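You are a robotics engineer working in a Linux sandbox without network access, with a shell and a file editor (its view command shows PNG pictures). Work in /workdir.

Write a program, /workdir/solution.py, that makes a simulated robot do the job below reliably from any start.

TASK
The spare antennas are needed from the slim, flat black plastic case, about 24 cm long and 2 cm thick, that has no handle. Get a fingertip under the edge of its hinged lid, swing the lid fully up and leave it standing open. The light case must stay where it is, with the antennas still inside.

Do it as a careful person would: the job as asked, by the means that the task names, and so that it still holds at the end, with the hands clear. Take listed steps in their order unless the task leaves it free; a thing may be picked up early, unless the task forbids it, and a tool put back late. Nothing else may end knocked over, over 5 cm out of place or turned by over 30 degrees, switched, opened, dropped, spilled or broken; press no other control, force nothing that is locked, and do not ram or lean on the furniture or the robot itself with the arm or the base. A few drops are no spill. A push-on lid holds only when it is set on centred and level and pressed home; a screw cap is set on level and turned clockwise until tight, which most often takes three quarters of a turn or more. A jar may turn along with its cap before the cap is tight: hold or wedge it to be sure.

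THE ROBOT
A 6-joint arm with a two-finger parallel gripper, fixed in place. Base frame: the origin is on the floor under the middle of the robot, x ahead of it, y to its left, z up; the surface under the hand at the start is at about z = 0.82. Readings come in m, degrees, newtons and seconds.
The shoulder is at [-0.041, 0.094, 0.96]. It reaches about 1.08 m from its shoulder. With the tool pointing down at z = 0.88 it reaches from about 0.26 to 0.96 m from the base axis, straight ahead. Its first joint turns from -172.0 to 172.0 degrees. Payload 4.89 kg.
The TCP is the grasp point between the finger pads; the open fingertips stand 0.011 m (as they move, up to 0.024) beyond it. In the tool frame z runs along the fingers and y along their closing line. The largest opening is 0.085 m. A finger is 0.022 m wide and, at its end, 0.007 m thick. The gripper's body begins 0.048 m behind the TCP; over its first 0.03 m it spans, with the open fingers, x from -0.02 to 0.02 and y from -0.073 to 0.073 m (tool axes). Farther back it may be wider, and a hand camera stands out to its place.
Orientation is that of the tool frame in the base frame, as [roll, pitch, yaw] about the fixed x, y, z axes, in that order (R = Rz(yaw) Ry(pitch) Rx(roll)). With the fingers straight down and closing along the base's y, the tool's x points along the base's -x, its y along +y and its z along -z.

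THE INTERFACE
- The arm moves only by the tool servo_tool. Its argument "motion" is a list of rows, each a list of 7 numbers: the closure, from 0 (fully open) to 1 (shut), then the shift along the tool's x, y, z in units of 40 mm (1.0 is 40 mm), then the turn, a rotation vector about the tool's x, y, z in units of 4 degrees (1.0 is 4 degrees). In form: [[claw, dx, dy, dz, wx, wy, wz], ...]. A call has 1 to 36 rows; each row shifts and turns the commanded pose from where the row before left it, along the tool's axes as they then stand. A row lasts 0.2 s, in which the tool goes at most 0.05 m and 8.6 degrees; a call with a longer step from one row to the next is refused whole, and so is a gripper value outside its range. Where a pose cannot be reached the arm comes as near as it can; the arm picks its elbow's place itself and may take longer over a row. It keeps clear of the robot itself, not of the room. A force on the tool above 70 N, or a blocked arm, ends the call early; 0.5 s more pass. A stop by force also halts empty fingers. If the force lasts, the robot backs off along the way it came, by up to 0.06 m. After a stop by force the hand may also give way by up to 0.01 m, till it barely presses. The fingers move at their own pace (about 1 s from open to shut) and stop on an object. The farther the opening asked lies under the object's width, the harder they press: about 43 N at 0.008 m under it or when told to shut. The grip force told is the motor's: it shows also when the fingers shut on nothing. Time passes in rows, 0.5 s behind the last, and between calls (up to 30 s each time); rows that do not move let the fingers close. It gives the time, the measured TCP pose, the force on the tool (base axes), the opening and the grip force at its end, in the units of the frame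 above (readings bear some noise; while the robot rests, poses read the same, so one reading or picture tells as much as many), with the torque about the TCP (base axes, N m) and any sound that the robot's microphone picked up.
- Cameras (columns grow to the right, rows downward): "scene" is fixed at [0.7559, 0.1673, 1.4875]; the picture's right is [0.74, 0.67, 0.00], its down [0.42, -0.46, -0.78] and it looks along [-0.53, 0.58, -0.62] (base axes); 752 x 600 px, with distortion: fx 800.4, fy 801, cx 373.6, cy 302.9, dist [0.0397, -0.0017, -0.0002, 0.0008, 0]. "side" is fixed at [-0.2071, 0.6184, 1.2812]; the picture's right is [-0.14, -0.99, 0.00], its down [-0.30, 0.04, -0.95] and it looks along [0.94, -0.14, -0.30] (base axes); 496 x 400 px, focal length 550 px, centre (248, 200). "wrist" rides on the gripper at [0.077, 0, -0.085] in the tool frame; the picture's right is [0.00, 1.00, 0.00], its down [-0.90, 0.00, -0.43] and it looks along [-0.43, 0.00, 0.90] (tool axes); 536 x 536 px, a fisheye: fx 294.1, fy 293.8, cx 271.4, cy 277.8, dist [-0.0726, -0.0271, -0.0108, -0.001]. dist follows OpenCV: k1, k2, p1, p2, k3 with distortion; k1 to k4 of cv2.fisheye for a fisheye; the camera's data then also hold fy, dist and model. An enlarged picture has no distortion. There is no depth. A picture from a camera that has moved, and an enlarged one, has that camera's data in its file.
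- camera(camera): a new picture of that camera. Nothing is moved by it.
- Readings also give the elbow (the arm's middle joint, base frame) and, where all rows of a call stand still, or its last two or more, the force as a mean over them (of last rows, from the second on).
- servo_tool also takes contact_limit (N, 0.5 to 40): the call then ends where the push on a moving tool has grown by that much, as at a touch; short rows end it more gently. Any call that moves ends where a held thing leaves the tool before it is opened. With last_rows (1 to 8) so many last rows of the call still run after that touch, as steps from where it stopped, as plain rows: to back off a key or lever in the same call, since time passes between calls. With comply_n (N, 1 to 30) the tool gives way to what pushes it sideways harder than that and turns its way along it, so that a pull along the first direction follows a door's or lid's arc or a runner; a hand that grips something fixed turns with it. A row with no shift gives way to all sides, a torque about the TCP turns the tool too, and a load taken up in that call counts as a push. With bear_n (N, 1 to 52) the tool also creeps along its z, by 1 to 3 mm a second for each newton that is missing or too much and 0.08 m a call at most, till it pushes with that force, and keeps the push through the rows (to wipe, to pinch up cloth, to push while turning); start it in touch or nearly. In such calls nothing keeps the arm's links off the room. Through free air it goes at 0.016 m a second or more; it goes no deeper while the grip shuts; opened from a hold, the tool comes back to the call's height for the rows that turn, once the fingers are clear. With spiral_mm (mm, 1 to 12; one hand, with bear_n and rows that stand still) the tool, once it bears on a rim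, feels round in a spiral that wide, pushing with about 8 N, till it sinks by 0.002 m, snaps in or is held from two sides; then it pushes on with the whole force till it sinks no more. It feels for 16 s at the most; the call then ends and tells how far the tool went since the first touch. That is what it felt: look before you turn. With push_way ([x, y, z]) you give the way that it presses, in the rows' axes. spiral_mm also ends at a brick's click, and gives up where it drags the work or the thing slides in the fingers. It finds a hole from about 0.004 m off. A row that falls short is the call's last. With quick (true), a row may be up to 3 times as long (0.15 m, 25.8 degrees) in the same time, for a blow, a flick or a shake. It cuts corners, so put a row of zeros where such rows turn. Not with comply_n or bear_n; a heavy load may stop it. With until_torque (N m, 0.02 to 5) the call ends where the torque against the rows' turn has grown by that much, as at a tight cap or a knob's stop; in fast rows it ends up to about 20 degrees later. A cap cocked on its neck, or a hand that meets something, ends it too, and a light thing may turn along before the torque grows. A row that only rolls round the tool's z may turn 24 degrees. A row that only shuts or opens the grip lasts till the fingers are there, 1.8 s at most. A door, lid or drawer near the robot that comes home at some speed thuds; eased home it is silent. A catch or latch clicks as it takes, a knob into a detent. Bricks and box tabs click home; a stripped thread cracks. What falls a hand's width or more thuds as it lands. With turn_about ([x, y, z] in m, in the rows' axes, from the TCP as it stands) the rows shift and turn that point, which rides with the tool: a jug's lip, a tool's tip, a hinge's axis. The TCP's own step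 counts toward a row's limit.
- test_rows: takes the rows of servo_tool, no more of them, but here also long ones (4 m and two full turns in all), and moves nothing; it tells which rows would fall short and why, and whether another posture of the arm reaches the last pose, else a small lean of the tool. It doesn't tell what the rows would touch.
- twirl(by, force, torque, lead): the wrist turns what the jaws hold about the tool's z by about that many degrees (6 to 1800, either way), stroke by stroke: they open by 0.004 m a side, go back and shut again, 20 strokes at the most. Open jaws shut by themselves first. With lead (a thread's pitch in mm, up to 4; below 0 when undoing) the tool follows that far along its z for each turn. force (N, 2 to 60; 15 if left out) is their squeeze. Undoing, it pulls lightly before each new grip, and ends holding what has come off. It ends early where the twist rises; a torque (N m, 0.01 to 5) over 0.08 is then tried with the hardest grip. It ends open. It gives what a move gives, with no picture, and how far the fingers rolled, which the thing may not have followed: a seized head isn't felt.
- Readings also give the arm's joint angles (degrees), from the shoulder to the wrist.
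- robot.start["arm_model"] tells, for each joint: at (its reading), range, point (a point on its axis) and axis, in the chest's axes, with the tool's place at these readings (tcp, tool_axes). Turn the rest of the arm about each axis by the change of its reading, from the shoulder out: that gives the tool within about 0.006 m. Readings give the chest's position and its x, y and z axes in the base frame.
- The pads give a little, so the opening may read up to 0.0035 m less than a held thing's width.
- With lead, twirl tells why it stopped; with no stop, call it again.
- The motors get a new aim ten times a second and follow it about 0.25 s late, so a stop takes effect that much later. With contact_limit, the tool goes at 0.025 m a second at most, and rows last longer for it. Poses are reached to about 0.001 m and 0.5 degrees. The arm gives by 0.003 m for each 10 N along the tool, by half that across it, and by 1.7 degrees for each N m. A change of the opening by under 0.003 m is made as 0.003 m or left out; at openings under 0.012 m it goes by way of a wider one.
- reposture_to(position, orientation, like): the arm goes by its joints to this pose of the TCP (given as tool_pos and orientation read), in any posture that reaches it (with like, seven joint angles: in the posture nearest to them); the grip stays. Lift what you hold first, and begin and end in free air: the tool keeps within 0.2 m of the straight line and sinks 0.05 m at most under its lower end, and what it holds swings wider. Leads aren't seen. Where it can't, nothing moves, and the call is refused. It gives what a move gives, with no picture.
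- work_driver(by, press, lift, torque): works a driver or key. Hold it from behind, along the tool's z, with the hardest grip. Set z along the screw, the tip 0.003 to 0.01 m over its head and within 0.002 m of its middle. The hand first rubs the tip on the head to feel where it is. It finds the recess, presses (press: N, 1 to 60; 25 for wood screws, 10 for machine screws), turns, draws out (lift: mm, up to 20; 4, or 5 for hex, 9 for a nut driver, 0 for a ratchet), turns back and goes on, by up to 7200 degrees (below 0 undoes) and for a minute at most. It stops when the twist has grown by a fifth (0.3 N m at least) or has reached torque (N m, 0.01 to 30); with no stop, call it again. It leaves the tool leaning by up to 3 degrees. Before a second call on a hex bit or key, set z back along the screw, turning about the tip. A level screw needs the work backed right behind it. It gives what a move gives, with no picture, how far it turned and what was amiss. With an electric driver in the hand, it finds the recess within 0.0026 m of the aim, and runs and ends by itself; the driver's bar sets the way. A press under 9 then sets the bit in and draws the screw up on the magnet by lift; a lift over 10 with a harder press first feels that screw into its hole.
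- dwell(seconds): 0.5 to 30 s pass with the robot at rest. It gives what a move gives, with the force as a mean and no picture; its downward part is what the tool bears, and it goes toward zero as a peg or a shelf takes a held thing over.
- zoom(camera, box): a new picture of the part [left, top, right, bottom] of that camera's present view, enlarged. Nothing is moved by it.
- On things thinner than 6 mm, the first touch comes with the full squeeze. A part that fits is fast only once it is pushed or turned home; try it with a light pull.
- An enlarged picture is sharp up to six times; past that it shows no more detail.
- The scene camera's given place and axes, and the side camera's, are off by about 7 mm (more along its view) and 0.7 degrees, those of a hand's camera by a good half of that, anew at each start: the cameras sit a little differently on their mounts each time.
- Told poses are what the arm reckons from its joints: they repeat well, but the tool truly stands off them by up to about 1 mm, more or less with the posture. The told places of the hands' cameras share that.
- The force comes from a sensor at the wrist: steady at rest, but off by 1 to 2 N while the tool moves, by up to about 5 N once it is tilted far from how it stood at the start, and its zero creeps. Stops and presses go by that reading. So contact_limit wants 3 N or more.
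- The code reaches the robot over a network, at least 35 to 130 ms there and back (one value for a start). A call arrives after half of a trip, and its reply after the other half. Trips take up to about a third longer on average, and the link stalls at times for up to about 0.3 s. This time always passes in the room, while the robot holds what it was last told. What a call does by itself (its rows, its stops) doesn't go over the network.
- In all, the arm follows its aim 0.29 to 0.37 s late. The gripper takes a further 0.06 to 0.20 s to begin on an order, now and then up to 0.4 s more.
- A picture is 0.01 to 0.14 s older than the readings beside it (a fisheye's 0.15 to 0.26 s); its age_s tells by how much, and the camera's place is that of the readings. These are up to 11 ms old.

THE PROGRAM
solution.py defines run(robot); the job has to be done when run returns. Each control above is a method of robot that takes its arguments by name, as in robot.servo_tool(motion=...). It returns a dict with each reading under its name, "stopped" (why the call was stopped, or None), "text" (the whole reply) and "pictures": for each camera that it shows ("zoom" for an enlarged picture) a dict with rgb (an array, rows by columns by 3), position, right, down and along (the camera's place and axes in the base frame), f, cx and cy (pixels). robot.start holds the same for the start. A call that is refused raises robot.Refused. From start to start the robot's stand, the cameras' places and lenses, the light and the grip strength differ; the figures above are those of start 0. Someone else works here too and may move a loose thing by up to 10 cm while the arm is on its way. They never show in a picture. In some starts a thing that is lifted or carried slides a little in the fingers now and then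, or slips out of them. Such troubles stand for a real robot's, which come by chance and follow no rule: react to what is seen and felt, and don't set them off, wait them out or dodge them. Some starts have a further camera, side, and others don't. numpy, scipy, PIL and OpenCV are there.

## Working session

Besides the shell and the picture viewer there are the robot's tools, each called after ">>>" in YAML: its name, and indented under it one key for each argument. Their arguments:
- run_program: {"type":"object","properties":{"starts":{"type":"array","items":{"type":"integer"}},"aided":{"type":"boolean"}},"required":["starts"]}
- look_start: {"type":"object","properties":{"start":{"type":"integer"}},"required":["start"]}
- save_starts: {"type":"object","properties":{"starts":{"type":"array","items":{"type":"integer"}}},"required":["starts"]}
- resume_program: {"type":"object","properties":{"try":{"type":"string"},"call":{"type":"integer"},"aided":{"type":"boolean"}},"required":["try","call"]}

Start 0 reads:
t: 0.0
tool_pos: [0.2828, 0.4339, 1.1309]
orientation: [180.0, 0.0, -180.0]
wrist_force: [0.0, 0.0, 0.0]
ft_torque: [0.0, 0.0, 0.0]
finger_gap: 0.0852
grip_force: 0.0
joint angles: [46.9, -3.1, 0.0, 94.7, 91.6, 90.0, 46.8]
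elbow: [0.0392, -0.012, 1.384]
chest position: [0.0, 0.0, 0.9599]
chest axes: [[1.0, -0.0002, 0.0], [0.0002, 1.0, 0.0], [0.0, 0.0, 1.0]]
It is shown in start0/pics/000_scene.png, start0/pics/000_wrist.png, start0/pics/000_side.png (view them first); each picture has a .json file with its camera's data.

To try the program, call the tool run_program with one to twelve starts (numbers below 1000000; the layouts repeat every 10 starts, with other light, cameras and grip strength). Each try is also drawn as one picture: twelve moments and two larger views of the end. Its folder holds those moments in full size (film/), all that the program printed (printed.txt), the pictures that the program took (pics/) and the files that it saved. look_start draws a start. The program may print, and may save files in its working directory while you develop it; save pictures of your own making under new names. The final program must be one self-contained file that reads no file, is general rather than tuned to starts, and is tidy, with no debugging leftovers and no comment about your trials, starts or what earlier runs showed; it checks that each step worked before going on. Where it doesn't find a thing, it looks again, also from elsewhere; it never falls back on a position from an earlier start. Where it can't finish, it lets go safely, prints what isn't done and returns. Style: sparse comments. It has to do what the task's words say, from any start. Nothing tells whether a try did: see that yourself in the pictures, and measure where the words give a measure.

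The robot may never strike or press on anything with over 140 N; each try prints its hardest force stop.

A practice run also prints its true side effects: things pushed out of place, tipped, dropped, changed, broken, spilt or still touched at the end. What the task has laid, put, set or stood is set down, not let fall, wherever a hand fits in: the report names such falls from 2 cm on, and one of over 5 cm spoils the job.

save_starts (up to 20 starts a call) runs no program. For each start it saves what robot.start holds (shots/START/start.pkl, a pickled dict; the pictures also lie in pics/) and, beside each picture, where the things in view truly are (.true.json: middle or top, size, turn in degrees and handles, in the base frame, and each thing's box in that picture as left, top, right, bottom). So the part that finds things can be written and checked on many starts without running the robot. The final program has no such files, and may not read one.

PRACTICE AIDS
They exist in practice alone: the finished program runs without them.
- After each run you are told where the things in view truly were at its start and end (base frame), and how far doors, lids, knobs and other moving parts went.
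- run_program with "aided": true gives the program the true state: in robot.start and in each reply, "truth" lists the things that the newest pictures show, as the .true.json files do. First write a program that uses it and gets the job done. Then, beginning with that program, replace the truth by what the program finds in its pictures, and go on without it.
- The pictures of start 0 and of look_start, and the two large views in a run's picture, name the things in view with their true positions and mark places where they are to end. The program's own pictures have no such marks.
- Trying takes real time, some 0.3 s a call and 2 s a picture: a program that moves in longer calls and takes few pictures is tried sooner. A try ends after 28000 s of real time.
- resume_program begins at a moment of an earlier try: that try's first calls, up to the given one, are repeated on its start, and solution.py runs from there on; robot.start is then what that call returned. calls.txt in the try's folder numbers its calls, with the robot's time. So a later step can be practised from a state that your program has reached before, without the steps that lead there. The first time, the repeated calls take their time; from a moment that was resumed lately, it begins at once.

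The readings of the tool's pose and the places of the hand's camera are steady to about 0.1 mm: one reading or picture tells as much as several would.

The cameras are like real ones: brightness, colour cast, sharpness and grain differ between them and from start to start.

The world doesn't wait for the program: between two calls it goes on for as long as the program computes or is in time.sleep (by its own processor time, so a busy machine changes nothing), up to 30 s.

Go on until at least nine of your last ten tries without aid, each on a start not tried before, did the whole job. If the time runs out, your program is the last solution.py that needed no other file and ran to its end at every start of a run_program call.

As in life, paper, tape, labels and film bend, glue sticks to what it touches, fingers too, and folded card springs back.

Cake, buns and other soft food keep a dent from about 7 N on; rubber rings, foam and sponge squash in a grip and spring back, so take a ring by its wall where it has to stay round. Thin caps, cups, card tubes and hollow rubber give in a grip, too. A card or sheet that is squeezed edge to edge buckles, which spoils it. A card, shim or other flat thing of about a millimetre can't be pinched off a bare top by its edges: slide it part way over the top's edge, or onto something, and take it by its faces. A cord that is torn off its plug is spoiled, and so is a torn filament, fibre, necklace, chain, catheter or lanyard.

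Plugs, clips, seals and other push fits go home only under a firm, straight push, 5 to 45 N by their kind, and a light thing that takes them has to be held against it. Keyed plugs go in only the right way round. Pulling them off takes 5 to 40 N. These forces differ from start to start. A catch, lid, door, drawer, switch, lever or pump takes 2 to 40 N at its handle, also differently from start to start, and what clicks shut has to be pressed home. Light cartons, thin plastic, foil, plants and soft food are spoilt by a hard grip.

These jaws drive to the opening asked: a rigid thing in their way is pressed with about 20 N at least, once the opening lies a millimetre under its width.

```bash
cd /workdir; ls -laR . | head -50; cat start0/pics/*.json; nproc; free -g; python3 -V; pip list 2>/dev/null
```

```text
.:
total 16
drwxr-xr-x  4 agent agent 4096 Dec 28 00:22 .
drwxr-xr-x 22 root  root  4096 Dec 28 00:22 ..
drwxr-xr-x  2 agent agent 4096 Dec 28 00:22 pics
drwxr-xr-x  3 agent agent 4096 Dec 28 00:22 start0

./pics:
total 8
drwxr-xr-x 2 agent agent 4096 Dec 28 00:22 .
drwxr-xr-x 4 agent agent 4096 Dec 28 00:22 ..

./start0:
total 12
drwxr-xr-x 3 agent agent 4096 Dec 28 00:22 .
drwxr-xr-x 4 agent agent 4096 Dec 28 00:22 ..
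drwxr-xr-x 2 agent agent 4096 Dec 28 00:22 pics

./start0/pics:
total 1356
drwxr-xr-x 2 agent agent   4096 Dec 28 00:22 .
drwxr-xr-x 3 agent agent   4096 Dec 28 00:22 ..
-rw-r--r-- 1 agent agent    274 Jan  1  1970 000_scene.json
-rw-r--r-- 1 agent agent 667675 Jan  1  1970 000_scene.png
-rw-r--r-- 1 agent agent    199 Jan  1  1970 000_side.json
-rw-r--r-- 1 agent agent 266569 Jan  1  1970 000_side.png
-rw-r--r-- 1 agent agent    272 Jan  1  1970 000_wrist.json
-rw-r--r-- 1 agent agent 423565 Jan  1  1970 000_wrist.png
{"position": [0.7559, 0.1673, 1.4875], "right": [0.7388, 0.674, 0.0], "down": [0.4201, -0.4606, -0.7819], "along": [-0.527, 0.5776, -0.6234], "f": 800.4, "cx": 373.6, "cy": 302.9, "fy": 801.0, "dist": [0.0397, -0.0017, -0.0002, 0.0008, 0], "model": "radial", "age_s": 0.084}{"position": [-0.2071, 0.6184, 1.2812], "right": [-0.1429, -0.9897, 0.0], "down": [-0.2996, 0.0433, -0.9531], "along": [0.9433, -0.1362, -0.3027], "f": 549.5, "cx": 248.0, "cy": 200.0, "age_s": 0.07}{"position": [0.2059, 0.4349, 1.2154], "right": [0.0001, 1.0, -0.0014], "down": [0.9029, 0.0005, 0.4299], "along": [0.4299, -0.0013, -0.9029], "f": 294.1, "cx": 271.4, "cy": 277.8, "fy": 293.8, "dist": [-0.0726, -0.0271, -0.0108, -0.001], "model": "fisheye", "age_s": 0.2}2
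               total        used        free      shared  buff/cache   available
Mem:               3           0           3           0           0           3
Swap:              0           0           0
Python 3.13.15
```

View /workdir/start0/pics/000_scene.png

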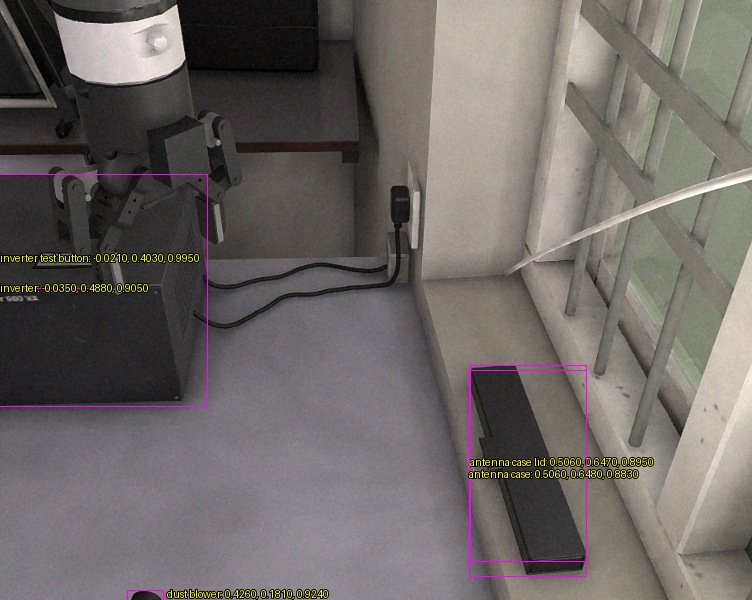

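View /workdir/start0/pics/000_wrist.png

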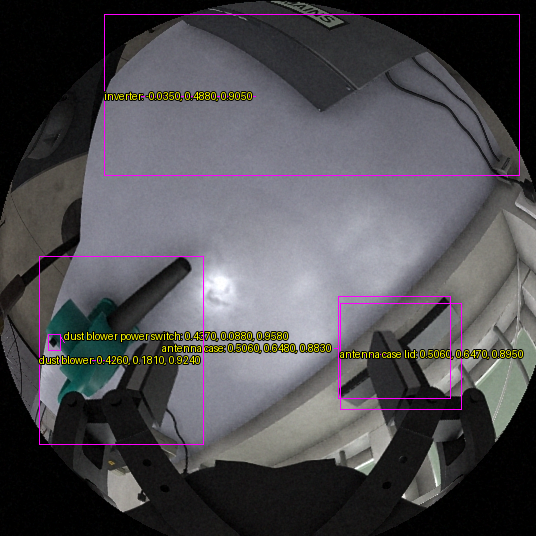

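View /workdir/start0/pics/000_side.png

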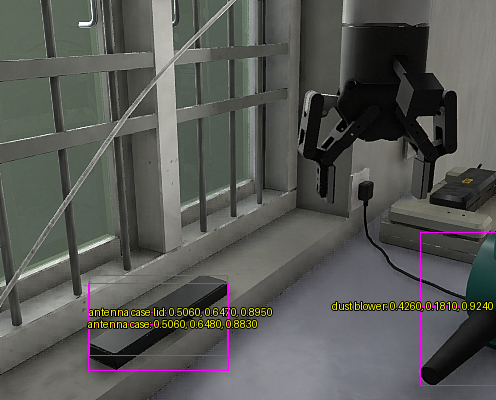

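>>> save_starts:
  starts: [0,1,2,3,4,5,6,7,8,9,10,11,12,13,14,15,16,17,18,19]

```text
shots/0: start.pkl, pics/000_scene.true.json, pics/000_wrist.true.json, pics/000_side.true.json
shots/1: start.pkl, pics/000_scene.true.json, pics/000_wrist.true.json, pics/000_side.true.json
shots/2: start.pkl, pics/000_scene.true.json, pics/000_wrist.true.json, pics/000_side.true.json
shots/3: start.pkl, pics/000_scene.true.json, pics/000_wrist.true.json, pics/000_side.true.json
shots/4: start.pkl, pics/000_scene.true.json, pics/000_wrist.true.json, pics/000_side.true.json
shots/5: start.pkl, pics/000_scene.true.json, pics/000_wrist.true.json, pics/000_side.true.json
shots/6: start.pkl, pics/000_scene.true.json, pics/000_wrist.true.json, pics/000_side.true.json
shots/7: start.pkl, pics/000_scene.true.json, pics/000_wrist.true.json, pics/000_side.true.json
shots/8: start.pkl, pics/000_scene.true.json, pics/000_wrist.true.json, pics/000_side.true.json
shots/9: start.pkl, pics/000_scene.true.json, pics/000_wrist.true.json, pics/000_side.true.json
shots/10: start.pkl, pics/000_scene.true.json, pics/000_wrist.true.json, pics/000_side.true.json
shots/11: start.pkl, pics/000_scene.true.json, pics/000_wrist.true.json, pics/000_side.true.json
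shots/12: start.pkl, pics/000_scene.true.json, pics/000_wrist.true.json, pics/000_side.true.json
shots/13: start.pkl, pics/000_scene.true.json, pics/000_wrist.true.json, pics/000_side.true.json
shots/14: start.pkl, pics/000_scene.true.json, pics/000_wrist.true.json, pics/000_side.true.json
shots/15: start.pkl, pics/000_scene.true.json, pics/000_wrist.true.json, pics/000_side.true.json
shots/16: start.pkl, pics/000_scene.true.json, pics/000_wrist.true.json, pics/000_side.true.json
shots/17: start.pkl, pics/000_scene.true.json, pics/000_wrist.true.json, pics/000_side.true.json
shots/18: start.pkl, pics/000_scene.true.json, pics/000_wrist.true.json, pics/000_side.true.json
shots/19: start.pkl, pics/000_scene.true.json, pics/000_wrist.true.json, pics/000_side.true.json
```

```bash
cd /workdir; ls shots/0 shots/0/pics; cat shots/0/pics/000_scene.true.json; echo; python3 -c "
import pickle,numpy as np
s=pickle.load(open('shots/0/start.pkl','rb'))
for k,v in s.items():
    if k=='pictures':
        for c,p in v.items():
            print(c,{a:(b.shape if hasattr(b,'shape') else b) for a,b in p.items()})
    else: print(k,v)
"
python3 -c "
import cv2,scipy,numpy;print(cv2.__version__,scipy.__version__,numpy.__version__)"; python3 -c "import matplotlib"; python3 -c "import torch"; python3 -c "import sklearn"
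```

```text
shots/0:
pics
start.pkl

shots/0/pics:
000_scene.json
000_scene.png
000_scene.true.json
000_side.json
000_side.png
000_side.true.json
000_wrist.json
000_wrist.png
000_wrist.true.json
{"time_s": 0.0, "things": [{"name": "antenna case lid", "centre": [0.506, 0.647, 0.895], "handles": [[0.485, 0.623, 0.895]], "moves": "turns", "axis": [-0.75, 0.66, 0.0], "pivot": [0.523, 0.666, 0.895], "now": -0.0, "shut_open": [0.0, 95.0], "box": [470, 365, 586, 561]}, {"name": "inverter test button", "centre": [-0.021, 0.403, 0.995], "handles": [[-0.021, 0.403, 0.999]], "moves": "slides", "axis": [0.0, 0.0, -1.0], "now": -0.0, "shut_open": [0.0, 0.004], "box": [-10, 251, -5, 264]}, {"name": "inverter", "centre": [-0.035, 0.488, 0.905], "size": [0.28, 0.24, 0.17], "yaw": 45.0, "tilt": 0, "foot_top_z": [0.82, 0.99], "box": [-10, 174, 207, 406]}, {"name": "antenna case", "centre": [0.506, 0.648, 0.883], "size": [0.05, 0.24, 0.02], "yaw": 49.0, "tilt": 0, "foot_top_z": [0.873, 0.893], "box": [469, 370, 586, 576]}, {"name": "dust blower power switch", "centre": [0.437, 0.088, 0.958], "handles": [[0.436, 0.09, 0.962]], "moves": "turns", "axis": [0.8, 0.6, 0.0], "pivot": [0.439, 0.085, 0.949], "now": -0.0, "shut_open": [0.0, 50.0]}, {"name": "dust blower", "centre": [0.426, 0.181, 0.924], "size": [0.145, 0.312, 0.208], "yaw": -143.0, "tilt": 0, "foot_top_z": [0.82, 1.028], "handles": [[0.501, 0.119, 1.015]], "box": [127, 590, 163, 609]}]}
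stopped None
text t: 0.0
tool_pos: [0.2828, 0.4339, 1.1309]
orientation: [180.0, 0.0, -180.0]
wrist_force: [0.0, 0.0, 0.0]
ft_torque: [0.0, 0.0, 0.0]
finger_gap: 0.0852
grip_force: 0.0
joint angles: [46.9, -3.1, 0.0, 94.7, 91.6, 90.0, 46.8]
elbow: [0.0392, -0.012, 1.384]
chest position: [0.0, 0.0, 0.9599]
chest axes: [[1.0, -0.0002, 0.0], [0.0002, 1.0, 0.0], [0.0, 0.0, 1.0]]
t 0.0
tool_pos [0.2828, 0.4339, 1.1309]
orientation [180.0, 0.0, -180.0]
wrist_force [0.0, 0.0, 0.0]
ft_torque [0.0, 0.0, 0.0]
finger_gap 0.0852
grip_force 0.0
joint angles [46.9, -3.1, 0.0, 94.7, 91.6, 90.0, 46.8]
elbow [0.0392, -0.012, 1.384]
chest position [0.0, 0.0, 0.9599]
chest axes [[1.0, -0.0002, 0.0], [0.0002, 1.0, 0.0], [0.0, 0.0, 1.0]]
scene {'position': (3,), 'right': (3,), 'down': (3,), 'along': (3,), 'f': 800.4, 'cx': 373.6, 'cy': 302.9, 'fy': 801.0, 'dist': (5,), 'model': 'radial', 'age_s': 0.084, 'rgb': (600, 752, 3)}
wrist {'position': (3,), 'right': (3,), 'down': (3,), 'along': (3,), 'f': 294.1, 'cx': 271.4, 'cy': 277.8, 'fy': 293.8, 'dist': (4,), 'model': 'fisheye', 'age_s': 0.2, 'rgb': (536, 536, 3)}
side {'position': (3,), 'right': (3,), 'down': (3,), 'along': (3,), 'f': 549.5, 'cx': 248.0, 'cy': 200.0, 'age_s': 0.07, 'rgb': (400, 496, 3)}
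arm_model {'at': [46.88, -3.06, 0.0, 94.71, 91.63, 90.0, 46.83], 'range': [[-170.0, 170.0], [-95.0, 112.0], [0.0, 0.0], [2.0, 164.0], [-66.0, 273.0], [-170.0, 170.0], [-175.0, 175.0]], 'point': [[0.06, 0.0, 0.0], [-0.0407, 0.0943, 0.0], [-0.0407, 0.0943, 0.0], [0.0394, -0.0118, 0.4244], [0.3072, 0.2743, 0.4131], [0.2145, 0.3611, 0.4131], [0.2828, 0.434, 0.313]], 'axis': [[0.0, 0.0, 1.0], [-0.73, 0.6835, 0.0], [0.0, 0.0, 0.0], [-0.73, 0.6835, 0.0], [0.73, -0.6835, 0.0], [-0.6835, -0.73, 0.0004], [-0.0004, -0.0003, -1.0]], 'slides': [False, False, False, False, False, False, False], 'tcp': [0.2828, 0.434, 0.171], 'tool_axes': [[-1.0, -0.001, 0.0004], [-0.001, 1.0, -0.0003], [-0.0004, -0.0003, -1.0]]}
4.12.0 1.16.1 2.3.5Traceback (most recent call last):
  File "<string>", line 1, in <module>
    import matplotlib
ModuleNotFoundError: No module named 'matplotlib'
Traceback (most recent call last):
  File "<string>", line 1, in <module>
    import torch
ModuleNotFoundError: No module named 'torch'
Traceback (most recent call last):
  File "<string>", line 1, in <module>
    import sklearn
ModuleNotFoundError: No module named 'sklearn'
```

```bash
cd /workdir; python3 -c "
import pickle,json,glob
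for i in range(20):
    s=pickle.load(open(f'shots/{i}/start.pkl','rb'))
    print(i,s['tool_pos'],s['orientation'],list(s['pictures']), s['pictures']['scene']['position'], s.get('chest position'))
    seen={}
    for f in glob.glob(f'shots/{i}/pics/*.true.json'):
        t=json.load(open(f))
        L=t if isinstance(t,list) else t.get('things',t)
        for o in L:
            seen[o['name']]=o
    for n,o in seen.items():
        if 'case' in n or i<10: print('    ',{k:v for k,v in o.items() if k!='box'})
"
```

```text
0 [0.2828, 0.4339, 1.1309] [180.0, 0.0, -180.0] ['scene', 'wrist', 'side'] [0.7559 0.1673 1.4875] [0.0, 0.0, 0.9599]
     {'name': 'antenna case lid', 'centre': [0.506, 0.647, 0.895], 'handles': [[0.485, 0.623, 0.895]], 'moves': 'turns', 'axis': [-0.75, 0.66, 0.0], 'pivot': [0.523, 0.666, 0.895], 'now': -0.0, 'shut_open': [0.0, 95.0]}
     {'name': 'inverter test button', 'centre': [-0.021, 0.403, 0.995], 'handles': [[-0.021, 0.403, 0.999]], 'moves': 'slides', 'axis': [0.0, 0.0, -1.0], 'now': -0.0, 'shut_open': [0.0, 0.004]}
     {'name': 'inverter', 'centre': [-0.035, 0.488, 0.905], 'size': [0.28, 0.24, 0.17], 'yaw': 45.0, 'tilt': 0, 'foot_top_z': [0.82, 0.99]}
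     {'name': 'antenna case', 'centre': [0.506, 0.648, 0.883], 'size': [0.05, 0.24, 0.02], 'yaw': 49.0, 'tilt': 0, 'foot_top_z': [0.873, 0.893]}
     {'name': 'dust blower power switch', 'centre': [0.437, 0.088, 0.958], 'handles': [[0.436, 0.09, 0.962]], 'moves': 'turns', 'axis': [0.8, 0.6, 0.0], 'pivot': [0.439, 0.085, 0.949], 'now': -0.0, 'shut_open': [0.0, 50.0]}
     {'name': 'dust blower', 'centre': [0.426, 0.181, 0.924], 'size': [0.145, 0.312, 0.208], 'yaw': -143.0, 'tilt': 0, 'foot_top_z': [0.82, 1.028], 'handles': [[0.501, 0.119, 1.015]]}
1 [0.2372, 0.3849, 1.1482] [-179.9, 0.1, -179.7] ['scene', 'wrist', 'side'] [-0.0144  0.8769  1.5564] [0.0001, 0.0, 0.9601]
     {'name': 'antenna case lid', 'centre': [0.435, 0.717, 0.895], 'handles': [[0.414, 0.694, 0.895]], 'moves': 'turns', 'axis': [-0.75, 0.66, 0.0], 'pivot': [0.452, 0.737, 0.895], 'now': -0.0, 'shut_open': [0.0, 95.0]}
     {'name': 'dust blower power switch', 'centre': [0.366, 0.159, 0.958], 'handles': [[0.365, 0.161, 0.962]], 'moves': 'turns', 'axis': [0.8, 0.6, 0.0], 'pivot': [0.368, 0.156, 0.949], 'now': -0.0, 'shut_open': [0.0, 50.0]}
     {'name': 'dust blower', 'centre': [0.356, 0.252, 0.924], 'size': [0.145, 0.312, 0.208], 'yaw': -143.0, 'tilt': 0, 'foot_top_z': [0.82, 1.028], 'handles': [[0.43, 0.19, 1.015]]}
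     {'name': 'inverter test button', 'centre': [-0.092, 0.474, 0.995], 'handles': [[-0.092, 0.474, 0.999]], 'moves': 'slides', 'axis': [0.0, 0.0, -1.0], 'now': -0.0, 'shut_open': [0.0, 0.004]}
2 [0.4734, 0.2867, 1.1486] [180.0, 0.1, -180.0] ['scene', 'wrist', 'side'] [0.1113 0.7242 1.5962] [0.0, 0.0, 0.9601]
     {'name': 'antenna case lid', 'centre': [0.47, 0.682, 0.895], 'handles': [[0.449, 0.658, 0.895]], 'moves': 'turns', 'axis': [-0.75, 0.66, 0.0], 'pivot': [0.487, 0.702, 0.895], 'now': -0.0, 'shut_open': [0.0, 95.0]}
     {'name': 'dust blower power switch', 'centre': [0.401, 0.124, 0.958], 'handles': [[0.4, 0.125, 0.962]], 'moves': 'turns', 'axis': [0.8, 0.6, 0.0], 'pivot': [0.404, 0.12, 0.949], 'now': -0.0, 'shut_open': [0.0, 50.0]}
     {'name': 'dust blower', 'centre': [0.391, 0.216, 0.924], 'size': [0.145, 0.312, 0.208], 'yaw': -143.0, 'tilt': 0, 'foot_top_z': [0.82, 1.028], 'handles': [[0.466, 0.155, 1.015]]}
     {'name': 'dust blower cord', 'centre': [0.723, 0.218, 0.832], 'corners': [[0.518, 0.169, 0.84], [0.518, 0.169, 0.84], [0.88, 0.238, 0.844], [0.878, 0.244, 0.886]], 'top_z': 0.9}
3 [0.3771, 0.3826, 1.0919] [180.0, 0.0, -180.0] ['scene', 'wrist', 'side'] [-0.0019  0.7726  1.4661] [0.0001, -0.0001, 0.96]
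     {'name': 'antenna case lid', 'centre': [0.506, 0.647, 0.895], 'handles': [[0.485, 0.623, 0.895]], 'moves': 'turns', 'axis': [-0.75, 0.66, 0.0], 'pivot': [0.523, 0.666, 0.895], 'now': -0.0, 'shut_open': [0.0, 95.0]}
     {'name': 'dust blower power switch', 'centre': [0.437, 0.088, 0.958], 'handles': [[0.436, 0.09, 0.962]], 'moves': 'turns', 'axis': [0.8, 0.6, 0.0], 'pivot': [0.439, 0.085, 0.949], 'now': -0.0, 'shut_open': [0.0, 50.0]}
     {'name': 'dust blower', 'centre': [0.426, 0.181, 0.924], 'size': [0.145, 0.312, 0.208], 'yaw': -143.0, 'tilt': 0, 'foot_top_z': [0.82, 1.028], 'handles': [[0.501, 0.119, 1.015]]}
     {'name': 'antenna case', 'centre': [0.506, 0.648, 0.883], 'size': [0.05, 0.24, 0.02], 'yaw': 49.0, 'tilt': 0, 'foot_top_z': [0.873, 0.893]}
     {'name': 'inverter test button', 'centre': [-0.021, 0.403, 0.995], 'handles': [[-0.021, 0.403, 0.999]], 'moves': 'slides', 'axis': [0.0, 0.0, -1.0], 'now': -0.0, 'shut_open': [0.0, 0.004]}
4 [0.4881, 0.1264, 1.1837] [-180.0, 0.0, -180.0] ['scene', 'wrist', 'side'] [ 0.7813 -0.138   1.487 ] [-0.0001, -0.0, 0.96]
     {'name': 'antenna case lid', 'centre': [0.435, 0.717, 0.895], 'handles': [[0.414, 0.693, 0.895]], 'moves': 'turns', 'axis': [-0.75, 0.66, 0.0], 'pivot': [0.452, 0.737, 0.895], 'now': -0.0, 'shut_open': [0.0, 95.0]}
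     {'name': 'dust blower power switch', 'centre': [0.366, 0.159, 0.958], 'handles': [[0.365, 0.161, 0.962]], 'moves': 'turns', 'axis': [0.8, 0.6, 0.0], 'pivot': [0.368, 0.156, 0.949], 'now': -0.0, 'shut_open': [0.0, 50.0]}
     {'name': 'dust blower', 'centre': [0.356, 0.252, 0.924], 'size': [0.145, 0.312, 0.208], 'yaw': -143.0, 'tilt': 0, 'foot_top_z': [0.82, 1.028], 'handles': [[0.43, 0.19, 1.015]]}
     {'name': 'dust blower cord', 'centre': [0.687, 0.254, 0.832], 'corners': [[0.482, 0.204, 0.84], [0.482, 0.204, 0.84], [0.844, 0.273, 0.844], [0.842, 0.279, 0.886]], 'top_z': 0.9}
5 [0.2197, 0.5155, 1.1361] [180.0, 0.0, -180.0] ['scene', 'wrist', 'side'] [0.7327 0.2278 1.4684] [0.0, 0.0, 0.9599]
     {'name': 'antenna case lid', 'centre': [0.47, 0.682, 0.895], 'handles': [[0.449, 0.658, 0.895]], 'moves': 'turns', 'axis': [-0.75, 0.66, 0.0], 'pivot': [0.487, 0.702, 0.895], 'now': -0.0, 'shut_open': [0.0, 95.0]}
     {'name': 'inverter test button', 'centre': [-0.057, 0.438, 0.995], 'handles': [[-0.057, 0.438, 0.999]], 'moves': 'slides', 'axis': [0.0, 0.0, -1.0], 'now': -0.0, 'shut_open': [0.0, 0.004]}
     {'name': 'inverter', 'centre': [-0.071, 0.523, 0.905], 'size': [0.28, 0.24, 0.17], 'yaw': 45.0, 'tilt': 0, 'foot_top_z': [0.82, 0.99]}
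     {'name': 'antenna case', 'centre': [0.471, 0.683, 0.883], 'size': [0.05, 0.24, 0.02], 'yaw': 49.0, 'tilt': 0, 'foot_top_z': [0.873, 0.893]}
     {'name': 'inverter plug', 'centre': [0.15, 0.885, 0.95], 'size': [0.036, 0.04, 0.043], 'yaw': -45.0, 'tilt': 90, 'foot_top_z': [0.93, 0.97]}
     {'name': 'inverter cord', 'centre': [0.088, 0.777, 0.839], 'corners': [[0.142, 0.878, 0.92], [0.028, 0.622, 0.86], [0.028, 0.622, 0.86], [0.146, 0.876, 0.863]], 'top_z': 0.92}
6 [0.3685, 0.4487, 1.1475] [-179.9, 0.0, -180.0] ['scene', 'wrist', 'side'] [0.0618 0.6355 1.587 ] [-0.0001, -0.0, 0.9601]
     {'name': 'antenna case lid', 'centre': [0.506, 0.647, 0.895], 'handles': [[0.485, 0.623, 0.895]], 'moves': 'turns', 'axis': [-0.75, 0.66, 0.0], 'pivot': [0.523, 0.666, 0.895], 'now': -0.0, 'shut_open': [0.0, 95.0]}
     {'name': 'antenna case', 'centre': [0.506, 0.648, 0.883], 'size': [0.05, 0.24, 0.02], 'yaw': 49.0, 'tilt': 0, 'foot_top_z': [0.873, 0.893]}
     {'name': 'dust blower power switch', 'centre': [0.437, 0.088, 0.958], 'handles': [[0.436, 0.09, 0.962]], 'moves': 'turns', 'axis': [0.8, 0.6, 0.0], 'pivot': [0.439, 0.085, 0.949], 'now': -0.0, 'shut_open': [0.0, 50.0]}
     {'name': 'dust blower', 'centre': [0.426, 0.181, 0.924], 'size': [0.145, 0.312, 0.208], 'yaw': -143.0, 'tilt': 0, 'foot_top_z': [0.82, 1.028], 'handles': [[0.501, 0.119, 1.015]]}
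7 [0.026, 0.4933, 1.1401] [-180.0, 0.0, 180.0] ['scene', 'wrist', 'side'] [-0.3464  0.7877  1.3923] [0.0, 0.0001, 0.9599]
     {'name': 'antenna case lid', 'centre': [0.435, 0.717, 0.895], 'handles': [[0.414, 0.693, 0.895]], 'moves': 'turns', 'axis': [-0.75, 0.66, 0.0], 'pivot': [0.452, 0.737, 0.895], 'now': -0.0, 'shut_open': [0.0, 95.0]}
     {'name': 'inverter test button', 'centre': [-0.092, 0.474, 0.995], 'handles': [[-0.092, 0.474, 0.999]], 'moves': 'slides', 'axis': [0.0, 0.0, -1.0], 'now': -0.0, 'shut_open': [0.0, 0.004]}
     {'name': 'inverter', 'centre': [-0.106, 0.559, 0.905], 'size': [0.28, 0.24, 0.17], 'yaw': 45.0, 'tilt': 0, 'foot_top_z': [0.82, 0.99]}
     {'name': 'inverter cord', 'centre': [0.053, 0.812, 0.839], 'corners': [[0.107, 0.913, 0.92], [-0.007, 0.658, 0.86], [-0.007, 0.658, 0.86], [0.111, 0.911, 0.863]], 'top_z': 0.92}
8 [0.5426, 0.329, 1.0892] [179.9, 0.1, 180.0] ['scene', 'wrist', 'side'] [-0.0735  0.6487  1.445 ] [0.0001, -0.0002, 0.9601]
     {'name': 'antenna case lid', 'centre': [0.47, 0.682, 0.895], 'handles': [[0.449, 0.658, 0.895]], 'moves': 'turns', 'axis': [-0.75, 0.66, 0.0], 'pivot': [0.487, 0.702, 0.895], 'now': -0.0, 'shut_open': [0.0, 95.0]}
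     {'name': 'dust blower', 'centre': [0.391, 0.216, 0.924], 'size': [0.145, 0.312, 0.208], 'yaw': -143.0, 'tilt': 0, 'foot_top_z': [0.82, 1.028], 'handles': [[0.466, 0.155, 1.015]]}
     {'name': 'dust blower power switch', 'centre': [0.401, 0.124, 0.958], 'handles': [[0.4, 0.125, 0.962]], 'moves': 'turns', 'axis': [0.8, 0.6, 0.0], 'pivot': [0.404, 0.12, 0.949], 'now': -0.0, 'shut_open': [0.0, 50.0]}
     {'name': 'dust blower cord', 'centre': [0.723, 0.218, 0.832], 'corners': [[0.518, 0.169, 0.84], [0.518, 0.169, 0.84], [0.88, 0.238, 0.844], [0.878, 0.244, 0.886]], 'top_z': 0.9}
     {'name': 'dust blower plug', 'centre': [0.887, 0.25, 0.93], 'size': [0.036, 0.04, 0.043], 'yaw': -45.0, 'tilt': 90, 'foot_top_z': [0.91, 0.95]}
     {'name': 'antenna case', 'centre': [0.471, 0.683, 0.883], 'size': [0.05, 0.24, 0.02], 'yaw': 49.0, 'tilt': 0, 'foot_top_z': [0.873, 0.893]}
9 [0.425, 0.3904, 1.1066] [-180.0, 0.0, -180.0] ['scene', 'wrist', 'side'] [-0.068   0.4874  1.4574] [0.0001, 0.0003, 0.96]
     {'name': 'antenna case lid', 'centre': [0.506, 0.647, 0.895], 'handles': [[0.485, 0.623, 0.895]], 'moves': 'turns', 'axis': [-0.75, 0.66, 0.0], 'pivot': [0.523, 0.666, 0.895], 'now': -0.0, 'shut_open': [0.0, 95.0]}
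     {'name': 'dust blower', 'centre': [0.426, 0.181, 0.924], 'size': [0.145, 0.312, 0.208], 'yaw': -143.0, 'tilt': 0, 'foot_top_z': [0.82, 1.028], 'handles': [[0.501, 0.119, 1.015]]}
     {'name': 'dust blower power switch', 'centre': [0.437, 0.088, 0.958], 'handles': [[0.436, 0.09, 0.962]], 'moves': 'turns', 'axis': [0.8, 0.6, 0.0], 'pivot': [0.439, 0.085, 0.949], 'now': -0.0, 'shut_open': [0.0, 50.0]}
     {'name': 'antenna case', 'centre': [0.506, 0.648, 0.883], 'size': [0.05, 0.24, 0.02], 'yaw': 49.0, 'tilt': 0, 'foot_top_z': [0.873, 0.893]}
10 [0.2451, 0.3652, 1.106] [180.0, 0.0, 180.0] ['scene', 'wrist', 'side'] [0.5236 0.1254 1.6154] [0.0001, -0.0001, 0.96]
     {'name': 'antenna case lid', 'centre': [0.505, 0.647, 0.895], 'handles': [[0.485, 0.623, 0.895]], 'moves': 'turns', 'axis': [-0.75, 0.66, 0.0], 'pivot': [0.523, 0.667, 0.895], 'now': -0.0, 'shut_open': [0.0, 95.0]}
     {'name': 'antenna case', 'centre': [0.506, 0.648, 0.883], 'size': [0.05, 0.24, 0.02], 'yaw': 49.0, 'tilt': 0, 'foot_top_z': [0.873, 0.893]}
11 [0.0454, 0.472, 1.192] [-180.0, 0.0, 179.9] ['scene', 'wrist', 'side'] [-0.1477  0.7407  1.6249] [-0.0002, -0.0001, 0.9598]
     {'name': 'antenna case lid', 'centre': [0.435, 0.717, 0.895], 'handles': [[0.414, 0.693, 0.895]], 'moves': 'turns', 'axis': [-0.75, 0.66, 0.0], 'pivot': [0.452, 0.737, 0.895], 'now': -0.0, 'shut_open': [0.0, 95.0]}
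12 [0.3296, 0.4933, 1.1512] [-179.9, 0.0, 180.0] ['scene', 'wrist', 'side'] [-0.0283  0.6213  1.5436] [-0.0001, -0.0001, 0.9601]
     {'name': 'antenna case lid', 'centre': [0.47, 0.682, 0.895], 'handles': [[0.449, 0.658, 0.895]], 'moves': 'turns', 'axis': [-0.75, 0.66, 0.0], 'pivot': [0.487, 0.702, 0.895], 'now': -0.0, 'shut_open': [0.0, 95.0]}
     {'name': 'antenna case', 'centre': [0.471, 0.683, 0.883], 'size': [0.05, 0.24, 0.02], 'yaw': 49.0, 'tilt': 0, 'foot_top_z': [0.873, 0.893]}
13 [0.5532, 0.1081, 1.1683] [179.9, 0.1, 179.9] ['scene', 'wrist', 'side'] [0.9233 0.0509 1.6103] [-0.0001, -0.0001, 0.9601]
     {'name': 'antenna case lid', 'centre': [0.506, 0.647, 0.895], 'handles': [[0.485, 0.623, 0.895]], 'moves': 'turns', 'axis': [-0.75, 0.66, 0.0], 'pivot': [0.523, 0.666, 0.895], 'now': -0.0, 'shut_open': [0.0, 95.0]}
14 [0.4395, 0.4031, 1.0838] [-180.0, 0.0, -180.0] ['scene', 'wrist', 'side'] [-0.0746  0.5648  1.5154] [0.0001, 0.0, 0.96]
     {'name': 'antenna case lid', 'centre': [0.435, 0.717, 0.895], 'handles': [[0.414, 0.693, 0.895]], 'moves': 'turns', 'axis': [-0.75, 0.66, 0.0], 'pivot': [0.452, 0.737, 0.895], 'now': -0.0, 'shut_open': [0.0, 95.0]}
     {'name': 'antenna case', 'centre': [0.436, 0.718, 0.883], 'size': [0.05, 0.24, 0.02], 'yaw': 49.0, 'tilt': 0, 'foot_top_z': [0.873, 0.893]}
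15 [0.0673, 0.4565, 1.0957] [180.0, 0.0, 180.0] ['scene', 'wrist', 'side'] [0.7261 0.1857 1.4916] [-0.0, 0.0, 0.96]
     {'name': 'antenna case lid', 'centre': [0.47, 0.682, 0.895], 'handles': [[0.449, 0.658, 0.895]], 'moves': 'turns', 'axis': [-0.75, 0.66, 0.0], 'pivot': [0.487, 0.702, 0.895], 'now': -0.0, 'shut_open': [0.0, 95.0]}
16 [0.1942, 0.4755, 1.125] [-180.0, 0.0, -180.0] ['scene', 'wrist', 'side'] [-0.1253  0.7368  1.4827] [-0.0002, 0.0002, 0.96]
     {'name': 'antenna case lid', 'centre': [0.506, 0.647, 0.895], 'handles': [[0.485, 0.623, 0.895]], 'moves': 'turns', 'axis': [-0.75, 0.66, 0.0], 'pivot': [0.523, 0.666, 0.895], 'now': -0.0, 'shut_open': [0.0, 95.0]}
     {'name': 'antenna case', 'centre': [0.506, 0.648, 0.883], 'size': [0.05, 0.24, 0.02], 'yaw': 49.0, 'tilt': 0, 'foot_top_z': [0.873, 0.893]}
17 [0.4919, 0.1381, 1.1765] [-180.0, -0.1, 180.0] ['scene', 'wrist', 'side'] [0.1678 0.7971 1.6673] [-0.0001, 0.0001, 0.96]
     {'name': 'antenna case lid', 'centre': [0.435, 0.717, 0.895], 'handles': [[0.414, 0.693, 0.895]], 'moves': 'turns', 'axis': [-0.75, 0.66, 0.0], 'pivot': [0.452, 0.737, 0.895], 'now': -0.0, 'shut_open': [0.0, 95.0]}
18 [0.4195, 0.2038, 1.1576] [-180.0, 0.1, 180.0] ['scene', 'wrist', 'side'] [ 0.6548 -0.031   1.5648] [-0.0001, -0.0, 0.96]
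     {'name': 'antenna case lid', 'centre': [0.47, 0.682, 0.895], 'handles': [[0.449, 0.658, 0.895]], 'moves': 'turns', 'axis': [-0.75, 0.66, 0.0], 'pivot': [0.487, 0.702, 0.895], 'now': -0.0, 'shut_open': [0.0, 95.0]}
19 [0.1172, 0.4162, 1.0963] [-179.9, 0.0, 179.9] ['scene', 'wrist', 'side'] [0.6072 0.071  1.5331] [-0.0001, -0.0, 0.9599]
     {'name': 'antenna case lid', 'centre': [0.505, 0.647, 0.895], 'handles': [[0.485, 0.623, 0.895]], 'moves': 'turns', 'axis': [-0.75, 0.66, 0.0], 'pivot': [0.523, 0.667, 0.895], 'now': -0.0, 'shut_open': [0.0, 95.0]}
```

```bash
cd /workdir; mkdir -p v; cat > mont.py <<'E'
import pickle,cv2,numpy as np,sys
def mont(ims,cols,w,h,labels=None):
    rows=(len(ims)+cols-1)//cols
    M=np.zeros((rows*h,cols*w,3),np.uint8)
    for k,im in enumerate(ims):
        s=min(w/im.shape[1],h/im.shape[0])
        r=cv2.resize(im,(int(im.shape[1]*s),int(im.shape[0]*s)),interpolation=cv2.INTER_AREA if s<1 else cv2.INTER_CUBIC)
        if labels: cv2.putText(r,str(labels[k]),(5,20),0,0.6,(0,255,255),2)
        M[k//cols*h:k//cols*h+r.shape[0],k%cols*w:k%cols*w+r.shape[1]]=r
    return M
if __name__=='__main__':
    for cam in ['scene','wrist','side']:
        ims=[];L=[]
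        for i in range(20):
            s=pickle.load(open(f'shots/{i}/start.pkl','rb'))
            if cam in s['pictures']:
                ims.append(s['pictures'][cam]['rgb'][...,::-1].copy());L.append(i)
        cv2.imwrite(f'v/m_{cam}.png',mont(ims,5,380,320 if cam!='wrist' else 380,L))
E
python3 mont.py
```

```text
(no output)
```

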